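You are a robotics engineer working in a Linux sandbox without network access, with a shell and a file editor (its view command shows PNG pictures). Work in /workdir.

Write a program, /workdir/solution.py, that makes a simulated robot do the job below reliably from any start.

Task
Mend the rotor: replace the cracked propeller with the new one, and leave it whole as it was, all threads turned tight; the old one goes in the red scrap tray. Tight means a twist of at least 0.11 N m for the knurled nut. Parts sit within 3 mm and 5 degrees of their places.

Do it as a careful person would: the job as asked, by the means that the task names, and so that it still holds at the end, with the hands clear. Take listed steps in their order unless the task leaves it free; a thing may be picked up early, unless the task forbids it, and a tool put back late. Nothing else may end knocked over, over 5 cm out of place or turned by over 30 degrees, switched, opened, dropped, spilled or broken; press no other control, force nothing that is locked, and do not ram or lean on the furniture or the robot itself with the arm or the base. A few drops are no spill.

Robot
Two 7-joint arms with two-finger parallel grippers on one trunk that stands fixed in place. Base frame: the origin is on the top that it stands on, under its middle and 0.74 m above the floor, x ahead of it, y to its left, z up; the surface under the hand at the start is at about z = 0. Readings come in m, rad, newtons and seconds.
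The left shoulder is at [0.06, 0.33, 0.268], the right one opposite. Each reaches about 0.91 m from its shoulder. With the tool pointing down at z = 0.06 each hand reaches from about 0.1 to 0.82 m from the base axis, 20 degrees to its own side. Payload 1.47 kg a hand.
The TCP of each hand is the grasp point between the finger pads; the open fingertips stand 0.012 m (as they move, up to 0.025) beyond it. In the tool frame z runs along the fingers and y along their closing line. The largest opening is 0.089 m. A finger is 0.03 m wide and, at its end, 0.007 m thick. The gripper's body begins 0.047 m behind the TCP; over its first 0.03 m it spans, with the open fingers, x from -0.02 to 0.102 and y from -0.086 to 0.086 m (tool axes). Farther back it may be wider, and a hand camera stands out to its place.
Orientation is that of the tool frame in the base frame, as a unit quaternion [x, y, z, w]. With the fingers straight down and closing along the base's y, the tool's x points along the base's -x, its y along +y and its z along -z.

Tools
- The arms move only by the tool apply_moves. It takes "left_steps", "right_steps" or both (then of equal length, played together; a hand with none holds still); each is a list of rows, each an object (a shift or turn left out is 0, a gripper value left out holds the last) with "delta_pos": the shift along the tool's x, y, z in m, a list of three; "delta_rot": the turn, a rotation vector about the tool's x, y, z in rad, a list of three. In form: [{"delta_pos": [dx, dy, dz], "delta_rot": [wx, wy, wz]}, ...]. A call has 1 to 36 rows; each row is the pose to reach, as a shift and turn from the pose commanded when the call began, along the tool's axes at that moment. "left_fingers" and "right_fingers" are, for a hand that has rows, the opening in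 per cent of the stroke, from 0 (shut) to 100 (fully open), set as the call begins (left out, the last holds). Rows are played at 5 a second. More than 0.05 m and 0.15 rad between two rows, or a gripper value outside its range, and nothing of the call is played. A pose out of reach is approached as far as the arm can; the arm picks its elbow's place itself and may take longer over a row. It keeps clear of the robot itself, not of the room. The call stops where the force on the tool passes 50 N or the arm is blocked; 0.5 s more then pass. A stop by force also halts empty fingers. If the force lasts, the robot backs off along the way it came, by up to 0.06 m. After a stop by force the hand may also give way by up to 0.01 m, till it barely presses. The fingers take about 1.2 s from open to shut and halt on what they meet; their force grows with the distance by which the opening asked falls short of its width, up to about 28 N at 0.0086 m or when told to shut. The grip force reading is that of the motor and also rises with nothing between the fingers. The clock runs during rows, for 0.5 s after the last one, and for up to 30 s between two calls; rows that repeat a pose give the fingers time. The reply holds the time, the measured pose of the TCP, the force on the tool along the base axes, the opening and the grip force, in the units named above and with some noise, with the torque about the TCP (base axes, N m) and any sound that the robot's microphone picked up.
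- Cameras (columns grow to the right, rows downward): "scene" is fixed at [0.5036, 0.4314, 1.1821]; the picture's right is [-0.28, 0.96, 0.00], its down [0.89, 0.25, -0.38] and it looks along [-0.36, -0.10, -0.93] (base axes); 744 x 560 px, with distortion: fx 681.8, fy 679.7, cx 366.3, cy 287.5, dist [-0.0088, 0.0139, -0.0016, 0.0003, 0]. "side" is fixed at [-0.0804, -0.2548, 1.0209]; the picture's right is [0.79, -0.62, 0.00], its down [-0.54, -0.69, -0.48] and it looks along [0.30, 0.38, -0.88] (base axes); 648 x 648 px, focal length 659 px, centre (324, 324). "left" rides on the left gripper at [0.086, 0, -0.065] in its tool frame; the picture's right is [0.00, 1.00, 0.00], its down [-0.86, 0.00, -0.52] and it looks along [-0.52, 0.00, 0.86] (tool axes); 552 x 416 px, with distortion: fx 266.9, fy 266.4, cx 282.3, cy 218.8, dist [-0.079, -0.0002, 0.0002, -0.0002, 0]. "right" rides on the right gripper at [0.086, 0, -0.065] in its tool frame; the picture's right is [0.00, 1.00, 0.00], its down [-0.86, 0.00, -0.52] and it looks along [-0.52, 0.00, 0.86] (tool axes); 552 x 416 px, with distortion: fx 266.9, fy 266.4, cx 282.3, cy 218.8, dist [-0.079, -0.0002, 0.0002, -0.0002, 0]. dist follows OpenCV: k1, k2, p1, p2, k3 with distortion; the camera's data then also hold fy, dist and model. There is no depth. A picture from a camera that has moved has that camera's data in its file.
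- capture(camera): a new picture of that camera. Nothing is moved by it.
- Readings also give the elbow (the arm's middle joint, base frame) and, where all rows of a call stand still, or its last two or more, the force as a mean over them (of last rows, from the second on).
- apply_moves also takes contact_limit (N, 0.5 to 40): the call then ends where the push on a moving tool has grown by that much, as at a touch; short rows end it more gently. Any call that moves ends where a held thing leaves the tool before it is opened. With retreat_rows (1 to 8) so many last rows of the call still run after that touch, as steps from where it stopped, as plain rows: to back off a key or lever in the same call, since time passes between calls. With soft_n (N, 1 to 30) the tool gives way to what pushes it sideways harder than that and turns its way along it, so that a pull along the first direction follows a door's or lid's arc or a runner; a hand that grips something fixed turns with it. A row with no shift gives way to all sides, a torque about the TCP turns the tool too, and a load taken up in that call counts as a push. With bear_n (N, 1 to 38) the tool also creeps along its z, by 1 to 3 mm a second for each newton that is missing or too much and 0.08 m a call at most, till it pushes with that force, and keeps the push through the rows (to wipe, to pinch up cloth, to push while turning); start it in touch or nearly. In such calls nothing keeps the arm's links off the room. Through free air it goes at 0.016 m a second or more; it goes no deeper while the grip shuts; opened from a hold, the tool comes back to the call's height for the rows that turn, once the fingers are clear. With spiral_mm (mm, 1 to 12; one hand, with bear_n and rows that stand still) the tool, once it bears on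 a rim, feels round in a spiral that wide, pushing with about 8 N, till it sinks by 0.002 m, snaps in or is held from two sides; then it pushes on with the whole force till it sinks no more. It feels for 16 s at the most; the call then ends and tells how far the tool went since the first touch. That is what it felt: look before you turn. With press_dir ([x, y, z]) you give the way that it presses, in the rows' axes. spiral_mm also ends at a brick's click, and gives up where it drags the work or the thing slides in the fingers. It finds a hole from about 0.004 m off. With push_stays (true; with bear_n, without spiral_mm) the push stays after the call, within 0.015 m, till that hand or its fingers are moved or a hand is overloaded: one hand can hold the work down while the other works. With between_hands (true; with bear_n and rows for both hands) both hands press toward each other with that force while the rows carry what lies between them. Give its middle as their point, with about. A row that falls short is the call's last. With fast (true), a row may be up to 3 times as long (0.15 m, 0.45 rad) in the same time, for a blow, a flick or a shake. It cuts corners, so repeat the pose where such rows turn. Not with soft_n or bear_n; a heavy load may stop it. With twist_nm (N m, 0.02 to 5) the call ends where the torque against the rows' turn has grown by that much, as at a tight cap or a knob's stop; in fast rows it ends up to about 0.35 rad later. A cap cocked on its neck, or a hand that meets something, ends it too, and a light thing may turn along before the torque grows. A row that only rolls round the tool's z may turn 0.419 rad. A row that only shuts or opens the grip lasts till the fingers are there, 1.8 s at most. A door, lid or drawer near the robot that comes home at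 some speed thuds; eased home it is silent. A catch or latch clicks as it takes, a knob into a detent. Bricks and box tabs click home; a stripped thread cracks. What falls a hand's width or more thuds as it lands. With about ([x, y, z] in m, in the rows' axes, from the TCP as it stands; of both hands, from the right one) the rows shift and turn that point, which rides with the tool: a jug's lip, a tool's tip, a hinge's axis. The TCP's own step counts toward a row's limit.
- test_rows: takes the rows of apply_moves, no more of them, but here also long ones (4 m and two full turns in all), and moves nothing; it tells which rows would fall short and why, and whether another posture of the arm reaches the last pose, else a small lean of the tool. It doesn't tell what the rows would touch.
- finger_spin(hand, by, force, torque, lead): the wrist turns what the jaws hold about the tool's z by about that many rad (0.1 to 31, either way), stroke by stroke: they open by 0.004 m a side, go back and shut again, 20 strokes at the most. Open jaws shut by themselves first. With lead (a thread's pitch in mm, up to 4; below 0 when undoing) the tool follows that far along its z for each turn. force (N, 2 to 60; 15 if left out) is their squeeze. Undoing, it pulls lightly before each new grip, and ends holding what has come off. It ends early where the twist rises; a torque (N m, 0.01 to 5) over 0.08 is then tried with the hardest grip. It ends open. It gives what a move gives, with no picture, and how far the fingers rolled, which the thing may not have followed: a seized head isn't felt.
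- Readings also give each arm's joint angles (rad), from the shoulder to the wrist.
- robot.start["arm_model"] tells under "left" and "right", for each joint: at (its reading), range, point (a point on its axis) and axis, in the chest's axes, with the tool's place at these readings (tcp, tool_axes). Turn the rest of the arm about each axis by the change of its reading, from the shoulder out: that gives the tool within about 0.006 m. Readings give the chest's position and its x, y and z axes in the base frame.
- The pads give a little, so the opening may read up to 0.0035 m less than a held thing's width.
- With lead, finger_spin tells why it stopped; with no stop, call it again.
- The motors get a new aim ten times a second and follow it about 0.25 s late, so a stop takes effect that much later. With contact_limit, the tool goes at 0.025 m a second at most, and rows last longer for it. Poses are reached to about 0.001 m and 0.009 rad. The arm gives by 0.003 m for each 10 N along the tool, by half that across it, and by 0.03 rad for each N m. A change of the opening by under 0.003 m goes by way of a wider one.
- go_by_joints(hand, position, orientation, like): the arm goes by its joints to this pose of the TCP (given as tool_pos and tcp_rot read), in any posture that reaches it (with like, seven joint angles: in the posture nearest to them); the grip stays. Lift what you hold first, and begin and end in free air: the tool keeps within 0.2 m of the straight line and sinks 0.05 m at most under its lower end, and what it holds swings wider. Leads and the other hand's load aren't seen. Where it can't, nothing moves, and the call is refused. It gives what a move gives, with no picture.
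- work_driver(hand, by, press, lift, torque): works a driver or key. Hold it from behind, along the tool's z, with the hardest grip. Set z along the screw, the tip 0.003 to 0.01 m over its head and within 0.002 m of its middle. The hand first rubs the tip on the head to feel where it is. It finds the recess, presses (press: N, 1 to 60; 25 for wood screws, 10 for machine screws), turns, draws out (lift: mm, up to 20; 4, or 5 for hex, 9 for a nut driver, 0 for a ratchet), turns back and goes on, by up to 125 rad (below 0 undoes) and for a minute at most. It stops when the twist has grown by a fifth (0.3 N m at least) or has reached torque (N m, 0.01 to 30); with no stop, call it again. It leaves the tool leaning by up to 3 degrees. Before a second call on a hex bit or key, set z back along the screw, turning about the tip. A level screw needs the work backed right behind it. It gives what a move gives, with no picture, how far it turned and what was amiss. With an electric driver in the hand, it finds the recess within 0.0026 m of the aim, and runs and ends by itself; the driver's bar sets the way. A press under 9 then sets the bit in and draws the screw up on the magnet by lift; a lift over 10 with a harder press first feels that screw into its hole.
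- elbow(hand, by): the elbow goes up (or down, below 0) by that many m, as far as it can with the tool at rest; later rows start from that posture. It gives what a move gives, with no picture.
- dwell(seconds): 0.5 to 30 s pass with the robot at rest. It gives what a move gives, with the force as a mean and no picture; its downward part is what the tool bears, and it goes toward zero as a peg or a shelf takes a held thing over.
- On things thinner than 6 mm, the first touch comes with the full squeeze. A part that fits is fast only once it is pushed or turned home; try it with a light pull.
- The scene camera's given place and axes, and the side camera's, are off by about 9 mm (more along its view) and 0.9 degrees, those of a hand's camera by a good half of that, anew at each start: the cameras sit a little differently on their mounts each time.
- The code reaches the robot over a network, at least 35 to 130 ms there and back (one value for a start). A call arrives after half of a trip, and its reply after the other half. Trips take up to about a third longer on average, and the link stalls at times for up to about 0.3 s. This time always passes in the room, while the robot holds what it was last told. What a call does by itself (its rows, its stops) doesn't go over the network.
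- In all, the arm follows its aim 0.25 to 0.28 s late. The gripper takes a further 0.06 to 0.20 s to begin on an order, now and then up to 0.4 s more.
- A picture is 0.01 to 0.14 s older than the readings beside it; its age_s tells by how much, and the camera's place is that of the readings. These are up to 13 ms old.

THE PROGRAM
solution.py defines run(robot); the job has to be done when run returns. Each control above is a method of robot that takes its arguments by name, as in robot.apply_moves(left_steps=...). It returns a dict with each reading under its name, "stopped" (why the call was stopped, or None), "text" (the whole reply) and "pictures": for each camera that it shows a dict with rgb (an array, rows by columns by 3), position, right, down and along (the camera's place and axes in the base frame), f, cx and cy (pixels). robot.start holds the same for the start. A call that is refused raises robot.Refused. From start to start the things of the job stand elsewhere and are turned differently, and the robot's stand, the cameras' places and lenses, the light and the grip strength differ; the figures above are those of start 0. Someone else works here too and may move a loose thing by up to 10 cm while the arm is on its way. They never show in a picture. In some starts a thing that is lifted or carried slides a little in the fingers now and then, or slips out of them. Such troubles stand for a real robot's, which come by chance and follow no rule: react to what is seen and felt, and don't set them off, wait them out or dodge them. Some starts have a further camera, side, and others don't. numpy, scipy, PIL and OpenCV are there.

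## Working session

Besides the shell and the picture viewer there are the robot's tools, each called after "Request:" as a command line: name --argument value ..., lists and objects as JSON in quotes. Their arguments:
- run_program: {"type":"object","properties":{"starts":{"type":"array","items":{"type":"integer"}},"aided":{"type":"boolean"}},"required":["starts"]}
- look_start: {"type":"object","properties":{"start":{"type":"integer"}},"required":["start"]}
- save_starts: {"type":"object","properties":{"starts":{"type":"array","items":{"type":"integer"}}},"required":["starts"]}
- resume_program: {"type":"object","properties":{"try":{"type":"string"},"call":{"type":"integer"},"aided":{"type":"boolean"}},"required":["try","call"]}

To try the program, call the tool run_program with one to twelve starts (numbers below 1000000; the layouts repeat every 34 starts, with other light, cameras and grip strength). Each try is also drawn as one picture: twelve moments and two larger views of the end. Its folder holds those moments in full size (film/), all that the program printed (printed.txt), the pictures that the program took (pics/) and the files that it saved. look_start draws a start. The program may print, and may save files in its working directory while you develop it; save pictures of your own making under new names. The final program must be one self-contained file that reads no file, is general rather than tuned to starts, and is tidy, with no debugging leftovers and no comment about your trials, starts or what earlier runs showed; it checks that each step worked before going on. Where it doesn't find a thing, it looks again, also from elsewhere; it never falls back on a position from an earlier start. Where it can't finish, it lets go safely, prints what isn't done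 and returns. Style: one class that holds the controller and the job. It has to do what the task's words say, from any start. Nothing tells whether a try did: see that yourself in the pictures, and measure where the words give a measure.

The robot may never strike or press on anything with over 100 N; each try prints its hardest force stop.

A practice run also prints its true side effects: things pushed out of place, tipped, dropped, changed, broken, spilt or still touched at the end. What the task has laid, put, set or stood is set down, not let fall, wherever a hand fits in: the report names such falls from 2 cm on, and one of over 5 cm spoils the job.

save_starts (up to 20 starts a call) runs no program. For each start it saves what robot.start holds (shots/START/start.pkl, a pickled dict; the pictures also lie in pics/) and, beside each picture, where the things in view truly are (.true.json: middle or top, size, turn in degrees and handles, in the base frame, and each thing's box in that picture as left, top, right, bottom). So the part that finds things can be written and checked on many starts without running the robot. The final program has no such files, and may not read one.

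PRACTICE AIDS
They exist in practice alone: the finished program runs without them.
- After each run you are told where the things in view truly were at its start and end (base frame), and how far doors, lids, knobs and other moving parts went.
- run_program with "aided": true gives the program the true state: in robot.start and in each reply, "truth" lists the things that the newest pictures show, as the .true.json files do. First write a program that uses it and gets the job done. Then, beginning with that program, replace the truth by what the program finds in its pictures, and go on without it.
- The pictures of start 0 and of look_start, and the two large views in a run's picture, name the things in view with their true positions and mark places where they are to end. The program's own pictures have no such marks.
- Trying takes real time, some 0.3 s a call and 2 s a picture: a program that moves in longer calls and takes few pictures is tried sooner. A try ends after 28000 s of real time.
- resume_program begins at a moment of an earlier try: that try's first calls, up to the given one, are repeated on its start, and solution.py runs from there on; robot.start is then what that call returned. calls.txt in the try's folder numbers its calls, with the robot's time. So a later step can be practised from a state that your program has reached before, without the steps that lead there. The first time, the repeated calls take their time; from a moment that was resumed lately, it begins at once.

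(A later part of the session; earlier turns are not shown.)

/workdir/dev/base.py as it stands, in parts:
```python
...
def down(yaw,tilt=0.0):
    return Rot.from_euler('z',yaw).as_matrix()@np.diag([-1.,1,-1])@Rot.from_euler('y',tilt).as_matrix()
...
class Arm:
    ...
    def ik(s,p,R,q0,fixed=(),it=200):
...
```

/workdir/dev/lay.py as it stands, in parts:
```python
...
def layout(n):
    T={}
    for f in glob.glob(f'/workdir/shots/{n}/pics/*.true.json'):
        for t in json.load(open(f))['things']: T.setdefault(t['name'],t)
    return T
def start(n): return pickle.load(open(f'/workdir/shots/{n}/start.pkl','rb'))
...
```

```bash
cd /workdir; for s in 1 7; do echo == $s; cut -c1-330 runs/034_start$s/log.txt | head -70; done
```

```text
== 1
>> survey
#1 t=1 apply l n=1  [0.3724, 0.4436, 0.4199] psi 180.0 F [0.3, -0.7, 0.2] Mz 0.01 op 0.089 ["left joints allow a turn about the tool's z of: [6.283, -1.571]"]
#2 t=2 apply r n=1  [0.387, 0.0566, 0.3311] psi 180.0 F [0.3, -0.6, -0.2] Mz -0.02 op 0.0889 ["right joints allow a turn about the tool's z of: [5.236, -0.698]"]
#4 t=3 apply r n=3  [0.387, 0.0567, 0.3308] psi -175.6 F [0.7, 0.6, -0.5] Mz 0.02 op 0.0889 ["right joints allow a turn about the tool's z of: [5.411, -0.698]"]
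#5 capture right
   T [["new propeller", [0.172, -0.106, 0.007], -67.0, 0], ["spinner", [0.245, 0.3, 0.091], -90.0, 0], ["cracked propeller", [0.245, 0.3, 0.049], -90.0, 0], ["red scrap tray", [0.173, 0.689, 0.004], -71.0, null]]
#7 t=7 apply r n=14  [0.3881, 0.0565, 0.3303] psi 95.7 F [0.2, 0.4, -0.5] Mz -0.02 op 0.0889 ["right joints allow a turn about the tool's z of: [3.84, -2.269]"]
#8 capture right
   T [["new propeller", [0.172, -0.106, 0.007], -67.0, 0], ["spinner", [0.245, 0.3, 0.091], -90.0, 0], ["cracked propeller", [0.245, 0.3, 0.049], -90.0, 0], ["red scrap tray", [0.173, 0.689, 0.004], -71.0, null]]
#10 t=10 apply r n=14  [0.3874, 0.0568, 0.3303] psi 3.9 F [0.4, -0.5, 0.0] Mz 0.02 op 0.0889 ["right joints allow a turn about the tool's z of: [2.269, -3.84]"]
#11 capture right
   T [["new propeller", [0.172, -0.106, 0.007], -67.0, 0], ["spinner", [0.245, 0.3, 0.091], -90.0, 0], ["cracked propeller", [0.245, 0.3, 0.049], -90.0, 0], ["red scrap tray", [0.173, 0.689, 0.004], -71.0, null]]
#13 t=14 apply r n=14  [0.3871, 0.0555, 0.3308] psi -84.7 F [0.1, -0.1, -0.2] Mz 0.01 op 0.0889 ["right joints allow a turn about the tool's z of: [0.698, -5.411]"]
#14 capture right
   T [["new propeller", [0.172, -0.106, 0.007], -67.0, 0], ["spinner", [0.245, 0.3, 0.091], -90.0, 0], ["cracked propeller", [0.245, 0.3, 0.049], -90.0, 0], ["red scrap tray", [0.173, 0.689, 0.004], -71.0, null]]
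#15 capture scene
   T [["new propeller", [0.172, -0.106, 0.007], -67.0, 0], ["spinner", [0.245, 0.3, 0.091], -90.0, 0], ["cracked propeller", [0.245, 0.3, 0.049], -90.0, 0], ["red scrap tray", [0.173, 0.689, 0.004], -71.0, null]]
#16 capture side
   T [["new propeller", [0.172, -0.106, 0.007], -67.0, 0], ["spinner", [0.245, 0.3, 0.091], -90.0, 0], ["cracked propeller", [0.245, 0.3, 0.049], -90.0, 0], ["red scrap tray", [0.173, 0.689, 0.004], -71.0, null]]
   = spot_rotor scene -> [0.8301,[ 0.26    0.285  -1.5418]]
   = spot_rotor right -> [0.7003,[0.255  0.295  1.3863]]
   = spot_rotor left -> [0.8789,[ 0.245   0.3    -1.5497]]
   = spot_rotor side -> [0.8125,[ 0.245   0.3    -1.4924]]
   = spot_rotor right -> [0.8356,[ 0.245   0.305  -1.5283]]
   = spot_rotor right -> [0.0000,None]
   = spot_rotor right -> [0.8027,[ 0.235   0.305  -1.5228]]
   = spot_rotor right -> [0.7952,[ 0.235   0.32   -1.4788]]
   = spot_rotor scene -> [0.8314,[ 0.26    0.285  -1.5419]]
   = spot_rotor side -> [0.8136,[ 0.245   0.3    -1.4871]]
>> use right
#18 t=16 apply l n=3  [0.3726, 0.4434, 0.4201] psi 180.0 F [-0.5, 0.2, -0.6] Mz 0.0 op 0.089 ["left joints allow a turn about the tool's z of: [6.283, -1.571]"]
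#19 t=20 go_by l n=0 {'position': [0.21569397673084834, 0.8634068938152536, 0.4137826426333981]} [0.215, 0.8637, 0.4134] psi 74.2 F [0.4, -0.2, -0.6] Mz 0.01 op 0.089 
#20 capture scene
   T [["new propeller", [0.172, -0.106, 0.007], -67.0, 0], ["spinner", [0.245, 0.3, 0.091], -90.0, 0], ["cracked propeller", [0.245, 0.3, 0.049], -90.0, 0], ["red scrap tray", [0.173, 0.689, 0.004], -71.0, null], ["scrap tray", [0.173, 0.689, 0.015], -71.0, 0]]
#21 capture side
   T [["new propeller", [0.172, -0.106, 0.007], -67.0, 0], ["spinner", [0.245, 0.3, 0.091], -90.0, 0], ["cracked propeller", [0.245, 0.3, 0.049], -90.0, 0], ["red scrap tray", [0.173, 0.689, 0.004], -71.0, null], ["scrap tray", [0.173, 0.689, 0.015], -71.0, 0]]
   = spot scene new propeller [ 0.245   0.3    -1.5497] 0.6000 -> [0.8843,[ 0.1909 -0.12    2.    ]]
   = spot right new propeller [ 0.245   0.3    -1.5497] 0.6000 -> [0.0614,[0.3451 0.1766 1.55  ]]
   = spot left new propeller [ 0.245   0.3    -1.5497] 0.6000 -> [0.1176,[0.2635 0.2271 1.3   ]]
   = spot side new propeller [ 0.245   0.3    -1.5497] 0.6000 -> [0.4273,[0.1245 0.0139 2.    ]]
   = spot right new propeller [ 0.245   0.3    -1.5497] 0.6000 -> [0.0915,[0.2674 0.0717 1.75  ]]
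   = spot right new propeller [ 0.245   0.3    -1.5497] 0.6000 -> [0.8585,[ 0.1723 -0.1131  2.    ]]
   = spot right new propeller [ 0.245   0.3    -1.5497] 0.6000 -> [0.8562,[ 0.1619 -0.1127  2.    ]]
   = spot right new propeller [ 0.245   0.3    -1.5497] 0.6000 -> [0.4813,[0.1086 0.0246 1.95  ]]
   = spot scene new propeller [ 0.245   0.3    -1.5497] 0.6000 -> [0.8806,[ 0.1909 -0.12    2.    ]]
   = spot side new propeller [ 0.245   0.3    -1.5497] 0.6000 -> [0.4373,[0.1264 0.0096 2.    ]]
   = spot scene new propeller [ 0.245   0.3    -1.5497] 0.6000 -> [0.8782,[ 0.1909 -0.12    2.    ]]
   = spot side new propeller [ 0.245   0.3    -1.5497] 0.6000 -> [0.5052,[0.0804 0.6867 1.45  ]]
   = spot scene tray [ 0.245   0.3    -1.5497] 0.6000 -> [0.6874,[0.1807 0.7259 1.8838]]
   = spot right tray [ 0.245   0.3    -1.5497] 0.6000 -> [0.1027,[ 0.7928 -0.3815  1.7919]]
   = spot left tray [ 0.245   0.3    -1.5497] 0.6000 -> [0.4528,[0.2026 0.6824 1.8378]]
   = spot side tray [ 0.245   0.3    -1.5497] 0.6000 -> [0.0955,[0.021  0.7488 0.873 ]]
   = spot right tray [ 0.245   0.3    -1.5497] 0.6000 -> [0.1638,[ 0.7928 -0.3815  1.7919]]
   = spot right tray [ 0.245   0.3    -1.5497] 0.6000 -> [0.1945,[ 0.8197 -0.3391  1.8838]]
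   = spot right tray [ 0.245   0.3    -1.5497] 0.6000 -> [0.2858,[0.268  0.5002 2.6189]]
   = spot right tray [ 0.245   0.3    -1.5497] 0.6000 -> [0.9006,[0.1636 0.702  1.9297]]
   = spot scene tray [ 0.245   0.3    -1.5497] 0.6000 -> [0.6627,[0.1792 0.7307 1.8838]]
   = spot side tray [ 0.245   0.3    -1.5497] 0.6000 -> [0.0976,[0.0247 0.7449 0.9189]]
   = spot scene tray [ 0.245   0.3    -1.5497] 0.6000 -> [0.9042,[0.1908 0.6688 1.8378]]
   = spot side tray [ 0.245   0.3    -1.5497] 0.6000 -> [0.1264,[0.2611 0.4299 1.5622]]
>> gauge_rotor
#22 t=31 apply r n=5 {'right_fingers': 60.67415730337079} [0.3872, 0.0559, 0.3297] psi -84.7 F [-0.6, 0.5, -0.2] Mz 0.03 op 0.054 ["right joints allow a turn about the tool's z of: [0.698, -5.411]"]
#23 test_rows ['right hand would fall short: row 4, 5, 6 (row 4: the arm is stretched; short by 0.012 m and 0.07 rad; no clear posture reaches the last pose from here; it does with the tool turned by [0.262, 0.0, 0.0] rad about the base axes)']
#24 test_rows ['right hand would fall short: row 5, 6, 7 (row 5: the arm is stretched; short by 0.014 m and 0.0 rad; no clear posture reaches the last pose from here; it does with the tool turned by [0.262, 0.0, 0.0] rad about the base axes)']
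#25 test_rows ['right hand would fall short: row 5, 6, 7 (row 5: the arm is stretched; short by 0.015 m and 0.087 rad; no clear posture reaches the last pose from here; it does with the tool turned by [0.262, 0.0, 0.0] rad about the base axes)']
#26 test_rows ['right hand would fall short: row 4, 5, 6 (row 4: the arm is stretched; short by 0.016 m and 0.105 rad; no clear posture reaches the last pose from here; it does with the tool turned by [0.244, -0.07, 0.0] rad about the base axes)']
#27 test_rows ['right hand would fall short: row 5, 6, 7 (row 5: the arm is stretched; short by 0.016 m and 0.0 rad; no clear posture reaches the last pose from here; it does with the tool turned by [0.244, -0.07, 0.0] rad about the base axes)']
#28 test_rows ['right hand would fall short: row 4, 5, 6 (row 4: the arm is stretched; short by 0.013 m and 0.105 rad; no clear posture reaches the last pose from here; it does with the tool turned by [0.244, -0.07, 0.0] rad about the base axes)']
#29 test_rows ['right hand would fall short: row 4 (row 4: the arm is stretched; short by 0.013 m and 0.035 rad; no clear posture reaches the last pose from here; it does with the tool turned by [0.227, -0.122, 0.0] rad about the base axes)']
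#30 test_rows ['right hand would fall short: row 4 (row 4: the arm is stretched; short by 0.011 m and 0.0 rad; no clear posture reaches the last pose from here; it does with the tool turned by [0.227, -0.122, 0.0] rad about the base axes)']
== 7
>> survey
#1 t=1 apply l n=1  [0.3169, -0.052, 0.4204] psi 180.0 F [0.6, 0.1, -0.5] Mz 0.0 op 0.0889 ["left joints allow a turn about the tool's z of: [0.873, -5.061]"]
#2 t=2 apply r n=1  [0.3936, -0.5067, 0.3295] psi 179.9 F [-0.5, -0.6, 0.2] Mz 0.0 op 0.0886 ["right joints allow a turn about the tool's z of: [1.047, -5.76]"]
#4 t=4 apply r n=5  [0.3942, -0.5053, 0.3299] psi -162.5 F [-0.2, -0.5, -0.5] Mz -0.01 op 0.0886 ["right joints allow a turn about the tool's z of: [1.396, -5.585]"]
#5 capture right
   T [["new propeller", [0.13, -0.583, 0.007], 78.0, 0], ["clamp plate", [0.195, -0.15, 0.059], -90.0, 0], ["spinner", [0.195, -0.15, 0.091], -90.0, 0], ["cracked propeller", [0.195, -0.15, 0.049], -90.0, 0], ["red scrap tray", [0.217, 0.252, 0.004], -99.0, null]]
#7 t=8 apply r n=14  [0.3938, -0.5055, 0.33] psi -73.7 F [-0.2, -0.6, -0.3] Mz 0.0 op 0.0886 ["right joints allow a turn about the tool's z of: [3.142, -4.014]"]
#8 capture right
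   T [["new propeller", [0.13, -0.583, 0.007], 78.0, 0], ["spinner", [0.195, -0.15, 0.091], -90.0, 0], ["cracked propeller", [0.195, -0.15, 0.049], -90.0, 0], ["red scrap tray", [0.217, 0.252, 0.004], -99.0, null]]
#10 t=11 apply r n=14  [0.3941, -0.5052, 0.3296] psi 17.9 F [-0.3, -0.4, 0.7] Mz 0.02 op 0.0886 ["right joints allow a turn about the tool's z of: [4.538, -2.443]"]
#11 capture right
   T [["new propeller", [0.13, -0.583, 0.007], 78.0, 0], ["spinner", [0.195, -0.15, 0.091], -90.0, 0], ["cracked propeller", [0.195, -0.15, 0.049], -90.0, 0], ["red scrap tray", [0.217, 0.252, 0.004], -99.0, null]]
#13 t=15 apply r n=14  [0.3942, -0.5049, 0.3301] psi 106.5 F [-0.4, 0.1, -0.8] Mz 0.02 op 0.0886 ["right joints allow a turn about the tool's z of: [6.109, -0.873]"]
#14 capture right
   T [["new propeller", [0.13, -0.583, 0.007], 78.0, 0], ["spinner", [0.195, -0.15, 0.091], -90.0, 0], ["cracked propeller", [0.195, -0.15, 0.049], -90.0, 0], ["red scrap tray", [0.217, 0.252, 0.004], -99.0, null]]
#15 capture scene
   T [["new propeller", [0.13, -0.583, 0.007], 78.0, 0], ["spinner", [0.195, -0.15, 0.091], -90.0, 0], ["cracked propeller", [0.195, -0.15, 0.049], -90.0, 0], ["red scrap tray", [0.217, 0.252, 0.004], -99.0, null]]
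#16 capture side
   T [["new propeller", [0.13, -0.583, 0.007], 78.0, 0], ["spinner", [0.195, -0.15, 0.091], -90.0, 0], ["cracked propeller", [0.195, -0.15, 0.049], -90.0, 0], ["red scrap tray", [0.217, 0.252, 0.004], -99.0, null]]
   = spot_rotor scene -> [0.8889,[ 0.195 -0.125 -1.544]]
   = spot_rotor right -> [0.0000,None]
   = spot_rotor left -> [0.8818,[ 0.2    -0.145  -1.5443]]
   = spot_rotor side -> [0.8359,[ 0.2    -0.145  -1.5659]]
   = spot_rotor right -> [0.0000,None]
   = spot_rotor right -> [0.8051,[ 0.19   -0.15   -1.4989]]
   = spot_rotor right -> [0.8149,[ 0.19   -0.165   1.5428]]
   = spot_rotor right -> [0.0000,None]
   = spot_rotor scene -> [0.8889,[ 0.195  -0.125  -1.5495]]
   = spot_rotor side -> [0.8359,[ 0.2    -0.145  -1.5646]]
>> use right
#18 t=17 apply l n=3  [0.3169, -0.0519, 0.4205] psi 180.0 F [-1.0, 0.7, 0.9] Mz 0.02 op 0.0889 ["left joints allow a turn about the tool's z of: [0.873, -5.061]"]
#19 go_by_joints REFUSED it found no way there; nothing moved
!! use: Refused it found no way there; nothing moved
>> survey
#21 t=19 apply r n=3  [0.3942, -0.5048, 0.33] psi 107.0 F [0.0, -0.5, 0.9] Mz 0.03 op 0.0886 ["right joints allow a turn about the tool's z of: [6.109, -0.873]"]
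#22 capture right
   T [["new propeller", [0.13, -0.583, 0.007], 78.0, 0], ["spinner", [0.195, -0.15, 0.091], -90.0, 0], ["cracked propeller", [0.195, -0.15, 0.049], -90.0, 0], ["red scrap tray", [0.217, 0.252, 0.004], -99.0, null]]
#24 t=23 apply r n=14  [0.3943, -0.5045, 0.3299] psi 18.2 F [-0.1, -0.2, 0.3] Mz -0.03 op 0.0886 ["right joints allow a turn about the tool's z of: [4.538, -2.443]"]
#25 capture right
   T [["new propeller", [0.13, -0.583, 0.007], 78.0, 0], ["spinner", [0.195, -0.15, 0.091], -90.0, 0], ["cracked propeller", [0.195, -0.15, 0.049], -90.0, 0], ["red scrap tray", [0.217, 0.252, 0.004], -99.0, null]]
#27 t=27 apply r n=14  [0.394, -0.5049, 0.3299] psi -73.4 F [0.0, 0.0, 0.0] Mz 0.0 op 0.0886 ["right joints allow a turn about the tool's z of: [2.967, -4.014]"]
#28 capture right
   T [["new propeller", [0.13, -0.583, 0.007], 78.0, 0], ["spinner", [0.195, -0.15, 0.091], -90.0, 0], ["cracked propeller", [0.195, -0.15, 0.049], -90.0, 0], ["red scrap tray", [0.217, 0.252, 0.004], -99.0, null]]
#30 t=31 apply r n=14  [0.3947, -0.506, 0.3297] psi -162.1 F [-0.1, -0.2, 0.7] Mz 0.05 op 0.0886 ["right joints allow a turn about the tool's z of: [1.396, -5.585]"]
#31 capture right
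   T [["new propeller", [0.13, -0.583, 0.007], 78.0, 0], ["clamp plate", [0.195, -0.15, 0.059], -90.0, 0], ["spinner", [0.195, -0.15, 0.091], -90.0, 0], ["cracked propeller", [0.195, -0.15, 0.049], -90.0, 0], ["red scrap tray", [0.217, 0.252, 0.004], -99.0, null]]
#32 capture scene
   T [["new propeller", [0.13, -0.583, 0.007], 78.0, 0], ["clamp plate", [0.195, -0.15, 0.059], -90.0, 0], ["spinner", [0.195, -0.15, 0.091], -90.0, 0], ["cracked propeller", [0.195, -0.15, 0.049], -90.0, 0], ["red scrap tray", [0.217, 0.252, 0.004], -99.0, null]]
#33 capture side
   T [["new propeller", [0.13, -0.583, 0.007], 78.0, 0], ["clamp plate", [0.195, -0.15, 0.059], -90.0, 0], ["spinner", [0.195, -0.15, 0.091], -90.0, 0], ["cracked propeller", [0.195, -0.15, 0.049], -90.0, 0], ["red scrap tray", [0.217, 0.252, 0.004], -99.0, null]]
   = spot_rotor scene -> [0.8889,[ 0.195 -0.125 -1.544]]
   = spot_rotor right -> [0.0000,None]
   = spot_rotor left -> [0.8818,[ 0.2    -0.145  -1.5443]]
   = spot_rotor side -> [0.8359,[ 0.2    -0.145  -1.5659]]
   = spot_rotor right -> [0.0000,None]
   = spot_rotor right -> [0.8210,[ 0.19   -0.165   1.5492]]
   = spot_rotor right -> [0.7989,[ 0.19   -0.15   -1.4995]]
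   = spot_rotor right -> [0.0000,None]
   = spot_rotor scene -> [0.8889,[ 0.195  -0.125  -1.5464]]
   = spot_rotor side -> [0.8347,[ 0.2    -0.145  -1.5626]]
>> use right
#35 t=33 apply l n=3  [0.3169, -0.052, 0.4205] psi 180.0 F [0.6, -0.8, -0.5] Mz -0.03 op 0.0889 ["left joints allow a turn about the tool's z of: [0.873, -5.061]"]
#36 go_by_joints REFUSED it found no way there; nothing moved
!! use: Refused it found no way there; nothing moved
>> survey
#38 t=35 apply r n=3  [0.3947, -0.506, 0.3296] psi -162.5 F [0.0, -0.1, 0.6] Mz 0.03 op 0.0886 ["right joints allow a turn about the tool's z of: [1.396, -5.585]"]
#39 capture right
   T [["new propeller", [0.13, -0.583, 0.007], 78.0, 0], ["clamp plate", [0.195, -0.15, 0.059], -90.0, 0], ["spinner", [0.195, -0.15, 0.091], -90.0, 0], ["cracked propeller", [0.195, -0.15, 0.049], -90.0, 0], ["red scrap tray", [0.217, 0.252, 0.004], -99.0, null]]
#41 t=38 apply r n=14  [0.3937, -0.5053, 0.3302] psi -73.6 F [-0.4, -0.3, 0.1] Mz 0.01 op 0.0886 ["right joints allow a turn about the tool's z of: [2.967, -4.014]"]
#42 capture right
```

```bash
cd /workdir; cat dev/base.py | head -120; cat dev/lay.py; cat dev/s1.py
```

```text
import numpy as np, time, cv2, pickle
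from scipy.spatial.transform import Rotation as Rot
np.set_printoptions(precision=4,suppress=True,linewidth=200)
def down(yaw,tilt=0.0):
    return Rot.from_euler('z',yaw).as_matrix()@np.diag([-1.,1,-1])@Rot.from_euler('y',tilt).as_matrix()
class B:
    def __init__(s,robot):
        s.r=robot; s.last=robot.start
    def pose(s,h):
        return np.array(s.last[h+'_tool_pos']),Rot.from_quat(s.last[h+'_tcp_rot']).as_matrix()
    def yaw(s,h):
        R=s.pose(h)[1]; return np.degrees(np.arctan2(-R[1,0],-R[0,0]))
    def rows(s,h,p,R,step=0.04,rstep=0.13,hold=0):
        p0,R0=s.pose(h)
        if R is None: R=R0
        d=R0.T@(np.array(p)-p0); w=Rot.from_matrix(R0.T@R).as_rotvec()
        n=int(max(1,np.ceil(np.linalg.norm(d)/step),np.ceil(np.linalg.norm(w)/rstep)))
        rows=[{'delta_pos':(d*k/n).tolist(),'delta_rot':(w*k/n).tolist()} for k in range(1,n+1)]
        return rows+[rows[-1]]*hold
    def call(s,name,verbose=True,**kw):
        t=time.time()
        r=getattr(s.r,name)(**kw)
        if 'left_tool_pos' in r: s.last=r
        h=kw.get('hand') or ('left' if 'left_steps' in kw else 'right')
        if verbose:
            ex=[l[:100] if l.startswith("stopped in row") else l for l in r["text"].split("\n") if not l.startswith(("hardest","stops so",'left_','right_','chest','t:','left joints','right joints'))]
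            print(name,{k:v for k,v in kw.items() if not k.endswith('steps')},'t',r.get('t'),[r.get(h+k) for k in('_tool_pos','_wrist_force','_moment','_opening','_gripper_force')],'yaw %.1f'%s.yaw(h),ex,'%.1fs'%(time.time()-t))
        return r
    def move(s,h,p,R=None,f=None,step=0.04,rstep=0.13,hold=0,**kw):
        rows=s.rows(h,p,R,step,rstep,hold)
        while len(rows)>36:
            s.call('apply_moves',**{h+'_steps':rows[:30]})
            rows=s.rows(h,p,R,step,rstep,hold)
        if f is not None: kw[h+'_fingers']=f
        return s.call('apply_moves',**{h+'_steps':rows},**kw)
    def grip(s,h,f,n=1):
        return s.call('apply_moves',**{h+'_steps':[{}]*n,h+'_fingers':f})
    def cap(s,c):
        r=s.call('capture',verbose=False,camera=c); s.truth=r.get('truth',[]); return r['pictures'][c]
class Arm:
    def __init__(s,start,h):
        m=start['arm_model'][h]
        C=np.array(start['chest axes']).T; c=np.array(start['chest position'])
        s.at=np.array(m['at']); s.range=np.array(m['range'])
        s.pt=np.array(m['point'])@C.T+c; s.ax=np.array(m['axis'])@C.T
        s.ax/=np.linalg.norm(s.ax,axis=1)[:,None]
        s.tcp=C@np.array(m['tcp'])+c; s.R=C@np.array(m['tool_axes']).T
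    def fk(s,q):
        R=np.eye(3); t=np.zeros(3); P=[];A=[]
        for i in range(7):
            p=R@s.pt[i]+t; a=R@s.ax[i]; P.append(p);A.append(a)
            Q=Rot.from_rotvec(a*(q[i]-s.at[i])).as_matrix()
            R=Q@R; t=Q@(t-p)+p
        return R@s.tcp+t,R@s.R,np.array(P),np.array(A)
    def ik(s,p,R,q0,fixed=(),it=200):
        q=np.array(q0,float); free=[i for i in range(7) if i not in fixed]
        for _ in range(it):
            t,Q,P,A=s.fk(q)
            e=np.r_[p-t,0.3*Rot.from_matrix(R@Q.T).as_rotvec()]
            if np.linalg.norm(e)<1e-5: break
            J=np.vstack([np.cross(A,t-P).T,0.3*A.T])[:,free]
            d=J.T@np.linalg.solve(J@J.T+1e-4*np.eye(6),e)
            q[free]+=d*min(1,0.3/np.abs(d).max())
            q=np.clip(q,s.range[:,0],s.range[:,1])
        return q,np.linalg.norm(e)
def quat(R): return Rot.from_matrix(R).as_quat().tolist()
def park(b):
    L=Arm(b.r.start,'left'); q=np.array([0.5,-0.6,-1.6,1.5,0,1.3,0.]); p,R,P,A=L.fk(q)
    b.call('go_by_joints',verbose=False,hand='left',position=p.tolist(),orientation=quat(R),like=q.tolist())
def tr(b,name):
    return [(t['name'],t.get('centre'),t['size'],t['yaw'],t.get('tilt')) for t in b.truth if name in t['name']]
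def mv(b,p,yaw=None,f=None,step=0.04,hold=3,h='right',**kw):
    return b.move(h,p,None if yaw is None else down(np.radians(yaw)),f=f,step=step,hold=hold,**kw)
def roll(b,deg,f=None,pre=0,dz=0.0,post=0,h='right',**kw):
    n=int(np.ceil(abs(np.radians(deg))/0.41))
    rows=[{}]*pre+[{'delta_rot':[0,0,-np.radians(deg)*k/n],'delta_pos':[0,0,-dz*k/n]} for k in range(1,n+1)]
    rows+=[rows[-1]]*post
    if f is not None: kw[h+'_fingers']=f
    return b.call('apply_moves',**{h+'_steps':rows},**kw)
def pull_free(b,h='right'):
    r=b.call('apply_moves',right_steps=[{'delta_pos':[0,0,-0.0015*k]} for k in range(1,5)],contact_limit=5)
    return r['stopped'] is None
def unscrew(b,xy,first_test,y0=-240,span=140):
    for i in range(25):
        b.call('apply_moves',verbose=False,right_steps=[{}]*4+[{'delta_rot':[0,0,-np.radians(span)*k/6]} for k in range(1,7)],right_fingers=0)
        if i>=first_test:
            if pull_free(b): return
        p,R=b.pose('right'); d=R.T@(np.array([*xy,0.1015])-p)
        b.call('apply_moves',verbose=False,right_steps=[{}]*3+[{'delta_pos':(d*k/6).tolist(),'delta_rot':[0,0,np.radians(span)*k/6]} for k in range(1,7)],right_fingers=34)
def setdown(b,xy,yaw,z,f):
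    p=b.pose('right')[0]
    mv(b,[p[0],p[1],0.14],hold=0)
    mv(b,[*xy,0.14],yaw,hold=0)
    mv(b,[*xy,z+0.01],yaw)
    mv(b,[*xy,z-0.01],yaw,step=0.002,hold=0,contact_limit=3)
    b.cap('right')
    b.grip('right',f)
    mv(b,[*xy,z+0.04],yaw)
    b.cap('right')
    mv(b,[*xy,0.14],yaw,hold=0)
class C(B):
    """tracks the commanded pose"""
    def __init__(s,robot):
        B.__init__(s,robot); s.cmd={h:B.pose(s,h) for h in('left','right')}
    def meas(s,h): return B.pose(s,h)
    def pose(s,h): return s.cmd[h]
    def yaw(s,h):
        R=s.meas(h)[1]; return np.degrees(np.arctan2(-R[1,0],-R[0,0]))
    def call(s,name,verbose=True,**kw):
        r=B.call(s,name,verbose,**kw)
        for h in('left','right'):
            if name=='apply_moves' and h+'_steps' in kw:
                if r['stopped'] or 'bear_n' in kw or 'soft_n' in kw or 'out of reach' in r['text']: s.cmd[h]=s.meas(h)
                else:
                    p,R=s.cmd[h]; w=kw[h+'_steps'][-1]
                    s.cmd[h]=(p+R@np.array(w.get('delta_pos',[0,0,0])),R@Rot.from_rotvec(w.get('delta_rot',[0,0,0])).as_matrix())
            elif name in('finger_spin','go_by_joints') and kw['hand']==h: s.cmd[h]=s.meas(h)
        return r
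def settle(b,p,h='right',n=3,tol=0.0004,gain=1.0):
    p=np.array(p,float)
import json,glob,pickle,numpy as np
def layout(n):
    T={}
    for f in glob.glob(f'/workdir/shots/{n}/pics/*.true.json'):
        for t in json.load(open(f))['things']: T.setdefault(t['name'],t)
    return T
def start(n): return pickle.load(open(f'/workdir/shots/{n}/start.pkl','rb'))
if __name__=='__main__':
    for n in range(34):
        T=layout(n); s=start(n)
        g=lambda k,kk='centre':(np.array(T[k][kk][:2]),T[k]['yaw']) if k in T else (np.array([np.nan]*2),np.nan)
        r,ry=g('cracked propeller'); p,py=g('new propeller'); t,ty=g('red scrap tray','top'); l,ly=g('rotor leaflet')
        d=p-[0.06,-0.33]
        print(n,'rot',r,ry,'new',p,py,'r=%.2f az=%.0f'%(np.hypot(*d),np.degrees(np.arctan2(d[1],d[0]))),'tray',t,ty,'leaf',np.round(l-r,3),ly,list(s['pictures']),'R',np.round(s['right_tool_pos'],2),'L',np.round(s['left_tool_pos'],2))
import numpy as np, cv2
from scipy.spatial.transform import Rotation
np.set_printoptions(precision=4,suppress=True,linewidth=200)
def unit(a): return np.array([np.cos(a),np.sin(a)])
def bearing(v): return float(np.arctan2(v[1],v[0]))
def wrap(a,period=2*np.pi): return (a+period/2)%period-period/2
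def upright(psi,tilt=0.0):
    c,s=np.cos(psi),np.sin(psi)
    return np.array([[c,s,0],[s,-c,0],[0,0,-1.]])@Rotation.from_rotvec([0,tilt,0]).as_matrix()
class M:
    def __init__(s,robot):
        s.robot=robot; s.state=robot.start
        s.base={h:np.array(robot.start['arm_model'][h]['point'][0][:2]) for h in('left','right')}
        s.aim={h:s.pose(h) for h in s.base}
    def pose(s,h): return np.array(s.state[h+'_tool_pos']),Rotation.from_quat(s.state[h+'_tcp_rot']).as_matrix()
    def az(s,h,p): return bearing(np.asarray(p)[:2]-s.base[h])
    def heading(s,h):
        p,R=s.pose(h); q7=s.state[h+'_joint angles'][6]
        guess=s.az(h,p)+(q7 if h=='left' else -q7)
        return guess+wrap(bearing(R[:,0])-guess)
    def call(s,name,**kw):
        r=getattr(s.robot,name)(**kw)
        if 'left_tool_pos' in r: s.state=r
        h=kw.get('hand') or ('left' if 'left_steps' in kw else 'right')
        ex=[l[:200] for l in r['text'].split('\n') if not l.startswith(('left_','right_','chest','t:','left joints','right joints'))]
        if ex: print(name,h,r.get('t'),ex)
        return r
    def move(s,h,p,psi=None,tilt=0,fingers=None,hold=2):
        p0,R0=s.aim[h]; a0=s.heading(h); a0+=wrap(bearing(R0[:,0])-a0)
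        psi=a0 if psi is None else psi; p=np.array(p,float)
        n=int(np.ceil(max(1,np.linalg.norm(p-p0)/0.04,abs(psi-a0)/0.14)))
        poses=[(p0+(p-p0)*k/n,upright(a0+(psi-a0)*k/n,tilt)) for k in range(1,n+1)]
        poses+=[poses[-1]]*hold
        for i in range(0,len(poses),20):
            p0,R0=s.aim[h]
            rows=[{'delta_pos':(R0.T@(a-p0)).tolist(),'delta_rot':Rotation.from_matrix(R0.T@b).as_rotvec().tolist()} for a,b in poses[i:i+20]]
            kw={h+'_steps':rows}
            if fingers is not None: kw[h+'_fingers']=fingers
            r=s.call('apply_moves',**kw); s.aim[h]=poses[i:i+20][-1]
            if r['stopped'] or 'out of reach' in r['text']: s.aim[h]=s.pose(h); return
    def fk(s,h,q):
        m=s.robot.start['arm_model'][h]; R=np.eye(3); t=np.zeros(3)
        for a,at,pt,ax in zip(q,m['at'],m['point'],m['axis']):
            p=R@pt+t; Q=Rotation.from_rotvec(R@ax*(a-at)).as_matrix(); R=Q@R; t=Q@(t-p)+p
        return R@m['tcp']+t+s.robot.start['chest position'],R@np.array(m['tool_axes']).T
    def joints(s,h,q):
        p,R=s.fk(h,q)
        s.call('go_by_joints',hand=h,position=p.tolist(),orientation=Rotation.from_matrix(R).as_quat().tolist(),like=list(q)); s.aim[h]=(p,R)
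    def cap(s,c): return s.robot.capture(camera=c)
def run(robot):
    s=M(robot)
    T={t['name']:t for t in robot.start['truth']}
    sp=T.get('spinner') or T['cracked propeller']; c=np.array(sp['centre'][:2]); front=np.radians(sp['yaw']+90)
    p=s.pose('left')[0]
    if np.linalg.norm(c-s.base['left'])<0.35:
        s.move('left',[p[0],p[1],0.42],hold=0)
        s.joints('left',[0.5,-0.6,-1.6,1.5,0,1.3,0])
    else:
        s.move('left',[p[0],p[1],0.42],hold=0)
        s.move('left',[*(s.base['left']+0.24*unit(-0.6)),0.58],psi=-0.6-1.5)
    s.cap('scene')
    h='right'; p=s.pose(h)[0]; p[2]=max(p[2],0.33); az=s.az(h,p); sg=np.sign(s.heading(h)-az)
    for k in (2.35,0.8,-0.8,-2.35):
        s.move(h,p,az+sg*k); s.cap(h)
    s.cap('scene')
    s.move(h,p,front,fingers=60)
    s.move(h,[*c,0.3],front); s.cap(h)
    for d,z in((-1.1,0.17),(0,0.22),(1.1,0.17),(0,0.16)):
        s.move(h,[*c,z],front+d); s.cap(h)
    s.cap('scene')
```

```bash
cd /workdir; python3 -c "
import sys; sys.path.insert(0,'dev')
from lay import *
import numpy as np
s=start(1)
import json
for h in ('left','right'):
    print(h); 
    for k,v in s['arm_model'][h].items(): print('  ',k,v)
for n in range(34):
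    L=layout(n); print(n, L if not isinstance(L,dict) else {k:(np.round(v,2).tolist() if not isinstance(v,dict) else '') for k,v in L.items()})
" | cut -c1-420
```

```text
left
   at [-0.81559, -0.48573, 0.32603, 1.96489, 0.15045, 1.63974, 2.6269]
   range [[-3.05433, 3.05433], [-2.02458, 2.05949], [-3.05433, 3.05433], [-0.05236, 3.15905], [-3.05433, 3.05433], [-1.65806, 3.10669], [-3.05433, 3.05433]]
   point [[0.06, 0.33, 0.0], [0.06, 0.33, 0.0], [-0.0338, 0.2304, 0.2591], [0.0086, 0.2509, 0.2824], [0.3072, 0.4064, 0.3824], [0.3072, 0.4064, 0.3824], [0.3733, 0.4438, 0.2854]]
   axis [[0.0, 0.0, -1.0], [-0.7282, 0.6854, 0.0], [0.32, 0.34, -0.8843], [-0.4957, 0.8555, 0.1495], [-0.8684, -0.4911, -0.0689], [-0.4923, 0.8705, -0.0001], [0.0, 0.0, 1.0]]
   slides [False, False, False, False, False, False, False]
   tcp [0.3733, 0.4438, 0.1356]
   tool_axes [[-1.0, 0.0, 0.0], [0.0, 1.0, 0.0], [0.0, 0.0, -1.0]]
right
   at [0.75224, 0.09338, 0.12147, 1.73049, -0.01169, 1.31842, -2.26561]
   range [[-3.05433, 3.05433], [-2.02458, 2.05949], [-3.05433, 3.05433], [-0.05236, 3.15905], [-3.05433, 3.05433], [-1.65806, 3.10669], [-3.05433, 3.05433]]
   point [[0.06, -0.33, 0.0], [0.06, -0.33, 0.0], [0.0799, -0.3113, 0.2918], [0.1135, -0.2713, 0.2869], [0.3389, -0.0022, 0.2765], [0.3389, -0.0022, 0.2765], [0.3875, 0.0562, 0.1795]]
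   axis [[0.0, 0.0, 1.0], [-0.6833, 0.7301, 0.0], [0.068, 0.0637, 0.9957], [-0.7663, 0.6424, 0.0113], [0.6199, 0.7439, -0.2496], [-0.7682, 0.6402, 0.0], [0.0, 0.0001, -1.0]]
   slides [False, False, False, False, False, False, False]
   tcp [0.3875, 0.0562, 0.0297]
   tool_axes [[-1.0, 0.0, 0.0], [0.0, 1.0, 0.0001], [0.0, 0.0001, -1.0]]
0 {'new propeller': '', 'spinner': '', 'cracked propeller': '', 'red scrap tray': '', 'rotor leaflet': ''}
1 {'new propeller': '', 'clamp plate': '', 'spinner': '', 'cracked propeller': '', 'red scrap tray': '', 'rotor leaflet': ''}
2 {'new propeller': '', 'clamp plate': '', 'spinner': '', 'cracked propeller': '', 'red scrap tray': '', 'rotor leaflet': '', 'scrap tray': ''}
3 {'new propeller': '', 'spinner': '', 'cracked propeller': '', 'red scrap tray': '', 'rotor leaflet': '', 'scrap tray': ''}
4 {'new propeller': '', 'spinner': '', 'cracked propeller': '', 'red scrap tray': '', 'rotor leaflet': ''}
5 {'new propeller': '', 'spinner': '', 'cracked propeller': '', 'red scrap tray': '', 'rotor leaflet': '', 'scrap tray': ''}
6 {'new propeller': '', 'spinner': '', 'cracked propeller': '', 'red scrap tray': '', 'rotor leaflet': '', 'scrap tray': ''}
7 {'new propeller': '', 'clamp plate': '', 'spinner': '', 'cracked propeller': '', 'red scrap tray': '', 'rotor leaflet': '', 'notepad': ''}
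8 {'new propeller': '', 'clamp plate': '', 'spinner': '', 'cracked propeller': '', 'red scrap tray': '', 'rotor leaflet': ''}
9 {'new propeller': '', 'spinner': '', 'cracked propeller': '', 'red scrap tray': '', 'rotor leaflet': '', 'scrap tray': ''}
10 {'new propeller': '', 'spinner': '', 'cracked propeller': '', 'red scrap tray': '', 'rotor leaflet': ''}
11 {'new propeller': '', 'spinner': '', 'cracked propeller': '', 'red scrap tray': '', 'rotor leaflet': ''}
12 {'new propeller': '', 'spinner': '', 'cracked propeller': '', 'red scrap tray': '', 'rotor leaflet': '', 'scrap tray': ''}
13 {'new propeller': '', 'spinner': '', 'cracked propeller': '', 'red scrap tray': '', 'rotor leaflet': '', 'scrap tray': ''}
14 {'new propeller': '', 'spinner': '', 'cracked propeller': '', 'red scrap tray': '', 'rotor leaflet': ''}
15 {'new propeller': '', 'spinner': '', 'cracked propeller': '', 'red scrap tray': '', 'scrap tray': '', 'rotor leaflet': ''}
16 {'new propeller': '', 'spinner': '', 'cracked propeller': '', 'red scrap tray': '', 'rotor leaflet': ''}
17 {'new propeller': '', 'clamp plate': '', 'spinner': '', 'cracked propeller': '', 'red scrap tray': '', 'rotor leaflet': '', 'scrap tray': ''}
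18 {'new propeller': '', 'spinner': '', 'cracked propeller': '', 'red scrap tray': '', 'rotor leaflet': '', 'scrap tray': ''}
19 {'new propeller': '', 'clamp plate': '', 'spinner': '', 'cracked propeller': '', 'red scrap tray': '', 'rotor leaflet': '', 'scrap tray': ''}
20 {'new propeller': '', 'spinner': '', 'cracked propeller': '', 'red scrap tray': '', 'rotor leaflet': ''}
21 {'new propeller': '', 'clamp plate': '', 'spinner': '', 'cracked propeller': '', 'red scrap tray': '', 'scrap tray': '', 'rotor leaflet': ''}
22 {'new propeller': '', 'spinner': '', 'cracked propeller': '', 'red scrap tray': '', 'rotor leaflet': '', 'scrap tray': ''}
23 {'new propeller': '', 'clamp plate': '', 'spinner': '', 'cracked propeller': '', 'red scrap tray': '', 'scrap tray': ''}
24 {'new propeller': '', 'spinner': '', 'cracked propeller': '', 'red scrap tray': '', 'rotor leaflet': '', 'scrap tray': ''}
25 {'new propeller': '', 'clamp plate': '', 'spinner': '', 'cracked propeller': '', 'red scrap tray': '', 'rotor leaflet': ''}
26 {'new propeller': '', 'spinner': '', 'cracked propeller': '', 'red scrap tray': '', 'rotor leaflet': ''}
27 {'new propeller': '', 'spinner': '', 'cracked propeller': '', 'red scrap tray': '', 'rotor leaflet': ''}
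28 {'new propeller': '', 'spinner': '', 'cracked propeller': '', 'red scrap tray': '', 'rotor leaflet': '', 'scrap tray': ''}
29 {'new propeller': '', 'spinner': '', 'cracked propeller': '', 'red scrap tray': '', 'rotor leaflet': ''}
30 {'new propeller': '', 'spinner': '', 'cracked propeller': '', 'red scrap tray': '', 'rotor leaflet': ''}
31 {'new propeller': '', 'clamp plate': '', 'spinner': '', 'cracked propeller': '', 'red scrap tray': '', 'rotor leaflet': '', 'scrap tray': ''}
32 {'new propeller': '', 'spinner': '', 'cracked propeller': '', 'red scrap tray': '', 'rotor leaflet': ''}
33 {'new propeller': '', 'spinner': '', 'cracked propeller': '', 'red scrap tray': '', 'rotor leaflet': '', 'scrap tray': ''}
```

```bash
cd /workdir; python3 dev/lay.py | sed 's/\[.scene.*\] R/ R/' | cut -c1-230; cat > /tmp/r.py <<'E'
import sys; sys.path.insert(0,'dev')
from base import *; from lay import *
s=start(1); A=Arm(s,'right'); L=Arm(s,'left')
for z in (0.02,0.06,0.1,0.17,0.2,0.24,0.27,0.3,0.32,0.36,0.4):
    best=0; q=A.at.copy()
    for r in np.arange(0.5,0.9,0.005):
        p=np.array([0.06+r*np.cos(0.8),-0.33+r*np.sin(0.8),z])
        q,e=A.ik(p,down(0),q)
        if e<1e-3: best=r;qq=q.copy()
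        else: break
    print(z,round(best,3),qq)
E
python3 /tmp/r.py
```

```text
0 rot [0.195 0.25 ] -90.0 new [ 0.201 -0.092] 48.0 r=0.28 az=59 tray [0.154 0.679] -88.0 leaf [0.273 0.052] -70.0  R [0.46 0.01 0.31] L [0.36 0.43 0.35]
1 rot [0.245 0.3  ] -90.0 new [ 0.172 -0.106] -67.0 r=0.25 az=63 tray [0.173 0.689] -71.0 leaf [0.251 0.086] -80.0  R [0.39 0.06 0.3 ] L [0.37 0.44 0.4 ]
2 rot [0.245 0.3  ] -90.0 new [ 0.307 -0.076] -96.0 r=0.35 az=46 tray [0.284 0.694] -76.0 leaf [ 0.283 -0.081] -82.0  R [0.39 0.06 0.31] L [0.35 0.46 0.39]
3 rot [0.245 0.25 ] -90.0 new [ 0.273 -0.001] -111.0 r=0.39 az=57 tray [0.146 0.59 ] -88.0 leaf [ 0.323 -0.084] -102.0  R [0.46 0.03 0.33] L [0.4  0.42 0.3 ]
4 rot [0.245 0.3  ] -90.0 new [ 0.258 -0.077] 128.0 r=0.32 az=52 tray [0.157 0.689] -99.0 leaf [0.257 0.035] -103.0  R [0.39 0.07 0.33] L [0.36 0.52 0.4 ]
5 rot [0.245 0.3  ] -90.0 new [ 0.211 -0.042] 35.0 r=0.33 az=62 tray [0.264 0.691] -98.0 leaf [0.256 0.062] -91.0  R [0.5  0.03 0.31] L [0.37 0.48 0.33]
6 rot [0.245 0.3  ] -90.0 new [ 0.202 -0.089] -111.0 r=0.28 az=59 tray [0.168 0.695] -92.0 leaf [0.242 0.066] -78.0  R [0.39 0.07 0.34] L [0.42 0.49 0.32]
7 rot [ 0.195 -0.15 ] -90.0 new [ 0.13  -0.583] 78.0 r=0.26 az=-75 tray [0.217 0.252] -99.0 leaf [ 0.311 -0.025] -98.0  R [ 0.39 -0.51  0.3 ] L [ 0.32 -0.05  0.4 ]
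8 rot [0.245 0.3  ] -90.0 new [ 0.243 -0.012] -175.0 r=0.37 az=60 tray [0.281 0.692] -103.0 leaf [0.307 0.008] -79.0  R [0.46 0.02 0.34] L [0.41 0.46 0.39]
9 rot [ 0.315 -0.251] -45.0 new [ 0.401 -0.539] -13.0 r=0.40 az=-32 tray [0.16  0.061] -46.0 leaf [0.258 0.112] -45.0  R [ 0.4  -0.43  0.32] L [ 0.38 -0.08  0.3 ]
10 rot [0.245 0.3  ] -90.0 new [0.197 0.189] -12.0 r=0.54 az=75 tray [0.315 0.738] -109.0 leaf [ 0.303 -0.061] -100.0  R [0.39 0.   0.4 ] L [0.3  0.43 0.4 ]
11 rot [0.245 0.3  ] -90.0 new [ 0.333 -0.148] -95.0 r=0.33 az=34 tray [0.268 0.69 ] -83.0 leaf [ 0.262 -0.03 ] -84.0  R [0.39 0.04 0.34] L [0.36 0.38 0.35]
12 rot [0.245 0.2  ] -90.0 new [ 0.266 -0.057] 60.0 r=0.34 az=53 tray [0.178 0.613] -111.0 leaf [0.27  0.029] -80.0  R [0.46 0.03 0.35] L [0.38 0.42 0.31]
13 rot [0.245 0.25 ] -90.0 new [0.23  0.022] -11.0 r=0.39 az=64 tray [0.3   0.634] -82.0 leaf [ 0.321 -0.063] -90.0  R [0.46 0.02 0.36] L [0.38 0.53 0.37]
14 rot [0.245 0.25 ] -90.0 new [ 0.339 -0.09 ] 79.0 r=0.37 az=41 tray [0.159 0.664] -79.0 leaf [ 0.327 -0.026] -102.0  R [0.39 0.06 0.36] L [0.39 0.51 0.37]
15 rot [0.195 0.3  ] -90.0 new [ 0.262 -0.096] -173.0 r=0.31 az=49 tray [0.252 0.675] -84.0 leaf [ 0.332 -0.006] -102.0  R [0.39 0.05 0.36] L [0.19 0.71 0.39]
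16 rot [0.245 0.3  ] -90.0 new [ 0.284 -0.175] 132.0 r=0.27 az=35 tray [0.173 0.722] -85.0 leaf [ 0.281 -0.02 ] -89.0  R [0.39 0.05 0.35] L [0.36 0.49 0.37]
17 rot [0.195 0.25 ] -90.0 new [ 0.211 -0.016] -98.0 r=0.35 az=64 tray [0.247 0.674] -93.0 leaf [0.334 0.076] -79.0  R [0.39 0.07 0.34] L [0.37 0.44 0.35]
18 rot [0.195 0.25 ] -90.0 new [ 0.254 -0.045] -175.0 r=0.34 az=56 tray [0.276 0.665] -72.0 leaf [ 0.325 -0.031] -85.0  R [0.39 0.05 0.3 ] L [0.38 0.42 0.33]
19 rot [0.245 0.3  ] -90.0 new [0.251 0.155] -32.0 r=0.52 az=69 tray [0.261 0.738] -71.0 leaf [0.325 0.097] -87.0  R [0.39 0.06 0.32] L [0.36 0.53 0.31]
20 rot [0.195 0.25 ] -90.0 new [ 0.196 -0.049] -129.0 r=0.31 az=64 tray [0.133 0.654] -101.0 leaf [0.314 0.097] -99.0  R [0.32 0.03 0.38] L [0.41 0.45 0.3 ]
21 rot [0.195 0.3  ] -90.0 new [ 0.246 -0.031] -178.0 r=0.35 az=58 tray [0.176 0.712] -93.0 leaf [0.277 0.041] -89.0  R [0.39 0.07 0.32] L [0.19 0.71 0.31]
22 rot [0.245 0.3  ] -90.0 new [0.189 0.003] 111.0 r=0.36 az=69 tray [0.234 0.733] -91.0 leaf [0.264 0.011] -91.0  R [0.39 0.07 0.35] L [0.37 0.55 0.38]
23 rot [0.195 0.3  ] -90.0 new [ 0.189 -0.141] 95.0 r=0.23 az=56 tray [0.234 0.686] -79.0 leaf [nan nan] nan  R [0.31 0.06 0.4 ] L [0.19 0.71 0.31]
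24 rot [0.245 0.3  ] -90.0 new [0.186 0.016] -49.0 r=0.37 az=70 tray [0.221 0.693] -108.0 leaf [0.287 0.086] -88.0  R [0.39 0.07 0.33] L [0.4  0.42 0.32]
25 rot [0.195 0.25 ] -90.0 new [0.228 0.038] -136.0 r=0.40 az=65 tray [0.122 0.675] -74.0 leaf [ 0.334 -0.029] -98.0  R [0.39 0.03 0.3 ] L [0.34 0.37 0.4 ]
26 rot [0.245 0.3  ] -90.0 new [ 0.217 -0.156] 2.0 r=0.23 az=48 tray [0.267 0.721] -85.0 leaf [0.335 0.002] -105.0  R [0.38 0.07 0.34] L [0.31 0.34 0.4 ]
27 rot [ 0.195 -0.15 ] -90.0 new [ 0.262 -0.384] -71.0 r=0.21 az=-15 tray [0.223 0.24 ] -102.0 leaf [ 0.299 -0.101] -86.0  R [ 0.36 -0.39  0.34] L [ 0.32 -0.03  0.37]
28 rot [0.195 0.25 ] -90.0 new [ 0.23  -0.142] 49.0 r=0.25 az=48 tray [0.147 0.643] -87.0 leaf [0.338 0.053] -76.0  R [0.46 0.01 0.34] L [0.37 0.45 0.32]
29 rot [0.245 0.3  ] -90.0 new [0.347 0.176] -86.0 r=0.58 az=60 tray [0.186 0.706] -86.0 leaf [0.301 0.016] -100.0  R [0.39 0.02 0.39] L [0.38 0.46 0.4 ]
30 rot [0.195 0.25 ] -90.0 new [ 0.322 -0.032] 174.0 r=0.40 az=49 tray [0.154 0.667] -97.0 leaf [0.252 0.12 ] -85.0  R [0.39 0.01 0.39] L [0.4  0.53 0.38]
31 rot [0.195 0.25 ] -90.0 new [0.175 0.025] -81.0 r=0.37 az=72 tray [0.13  0.662] -93.0 leaf [0.319 0.072] -76.0  R [0.32 0.06 0.4 ] L [0.41 0.5  0.29]
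32 rot [0.245 0.3  ] -90.0 new [0.148 0.012] -73.0 r=0.35 az=76 tray [0.283 0.73 ] -100.0 leaf [0.293 0.017] -105.0  R [0.31 0.06 0.4 ] L [0.43 0.44 0.35]
33 rot [0.195 0.25 ] -90.0 new [0.294 0.077] -90.0 r=0.47 az=60 tray [0.235 0.648] -88.0 leaf [0.285 0.135] -106.0  R [0.39 0.04 0.36] L [0.38 0.47 0.36]
0.02 0.725 [ 0.7925  1.3957  0.037   0.3998 -0.0374  1.346  -2.3344]
0.06 0.72 [ 0.78    1.2197  0.0621  0.611  -0.0603  1.312  -2.3248]
0.1 0.72 [ 0.7887  1.2722  0.0559  0.3998 -0.0537  1.4701 -2.3311]
0.17 0.705 [ 0.779   1.0686  0.0688  0.5723 -0.0604  1.5018 -2.3253]
0.2 0.7 [ 0.7921  1.1148  0.0378  0.3998 -0.0339  1.6267 -2.3349]
0.24 0.685 [ 0.778   0.9719  0.074   0.5432 -0.0612  1.6278 -2.3254]
0.27 0.675 [ 0.7821  0.9769  0.074   0.4437 -0.062   1.7221 -2.3275]
0.3 0.66 [ 0.7756  0.8719  0.0791  0.5423 -0.0613  1.7287 -2.3248]
0.32 0.65 [ 0.7746  0.8369  0.0809  0.5432 -0.0611  1.7628 -2.3245]
0.36 0.63 [ 0.7929  0.8449  0.0299  0.3999 -0.0236  1.8961 -2.3365]
0.4 0.6 [ 0.7684  0.6794  0.0886  0.5648 -0.0588  1.8989 -2.3232]
```

```bash
cd /workdir; ls runs/034_start9 runs/034_start9/film | head -50; python3 - <<'E'
from PIL import Image
import glob
ims=[Image.open(f).convert('RGB') for f in ['shots/7/pics/000_scene.png','shots/9/pics/000_scene.png']+sorted(glob.glob('runs/034_start7/film/*'))[-1:]+sorted(glob.glob('runs/034_start9/film/*'))[-1:]]
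W=Image.new('RGB',(1500,1130))
for i,im in enumerate(ims):
    im.thumbnail((744,560)); W.paste(im,((i%2)*750,(i//2)*565))
W.save('/tmp/a.png')
E
```

```text
runs/034_start9:
calls.txt
film
film.png
log.txt
pics
printed.txt
solution.py

runs/034_start9/film:
00_0s.png
01_15s.png
02_30s.png
03_37s.png
04_45s.png
05_59s.png
06_73s.png
07_81s.png
08_88s.png
09_102s.png
10_117s.png
11_119s.png
```

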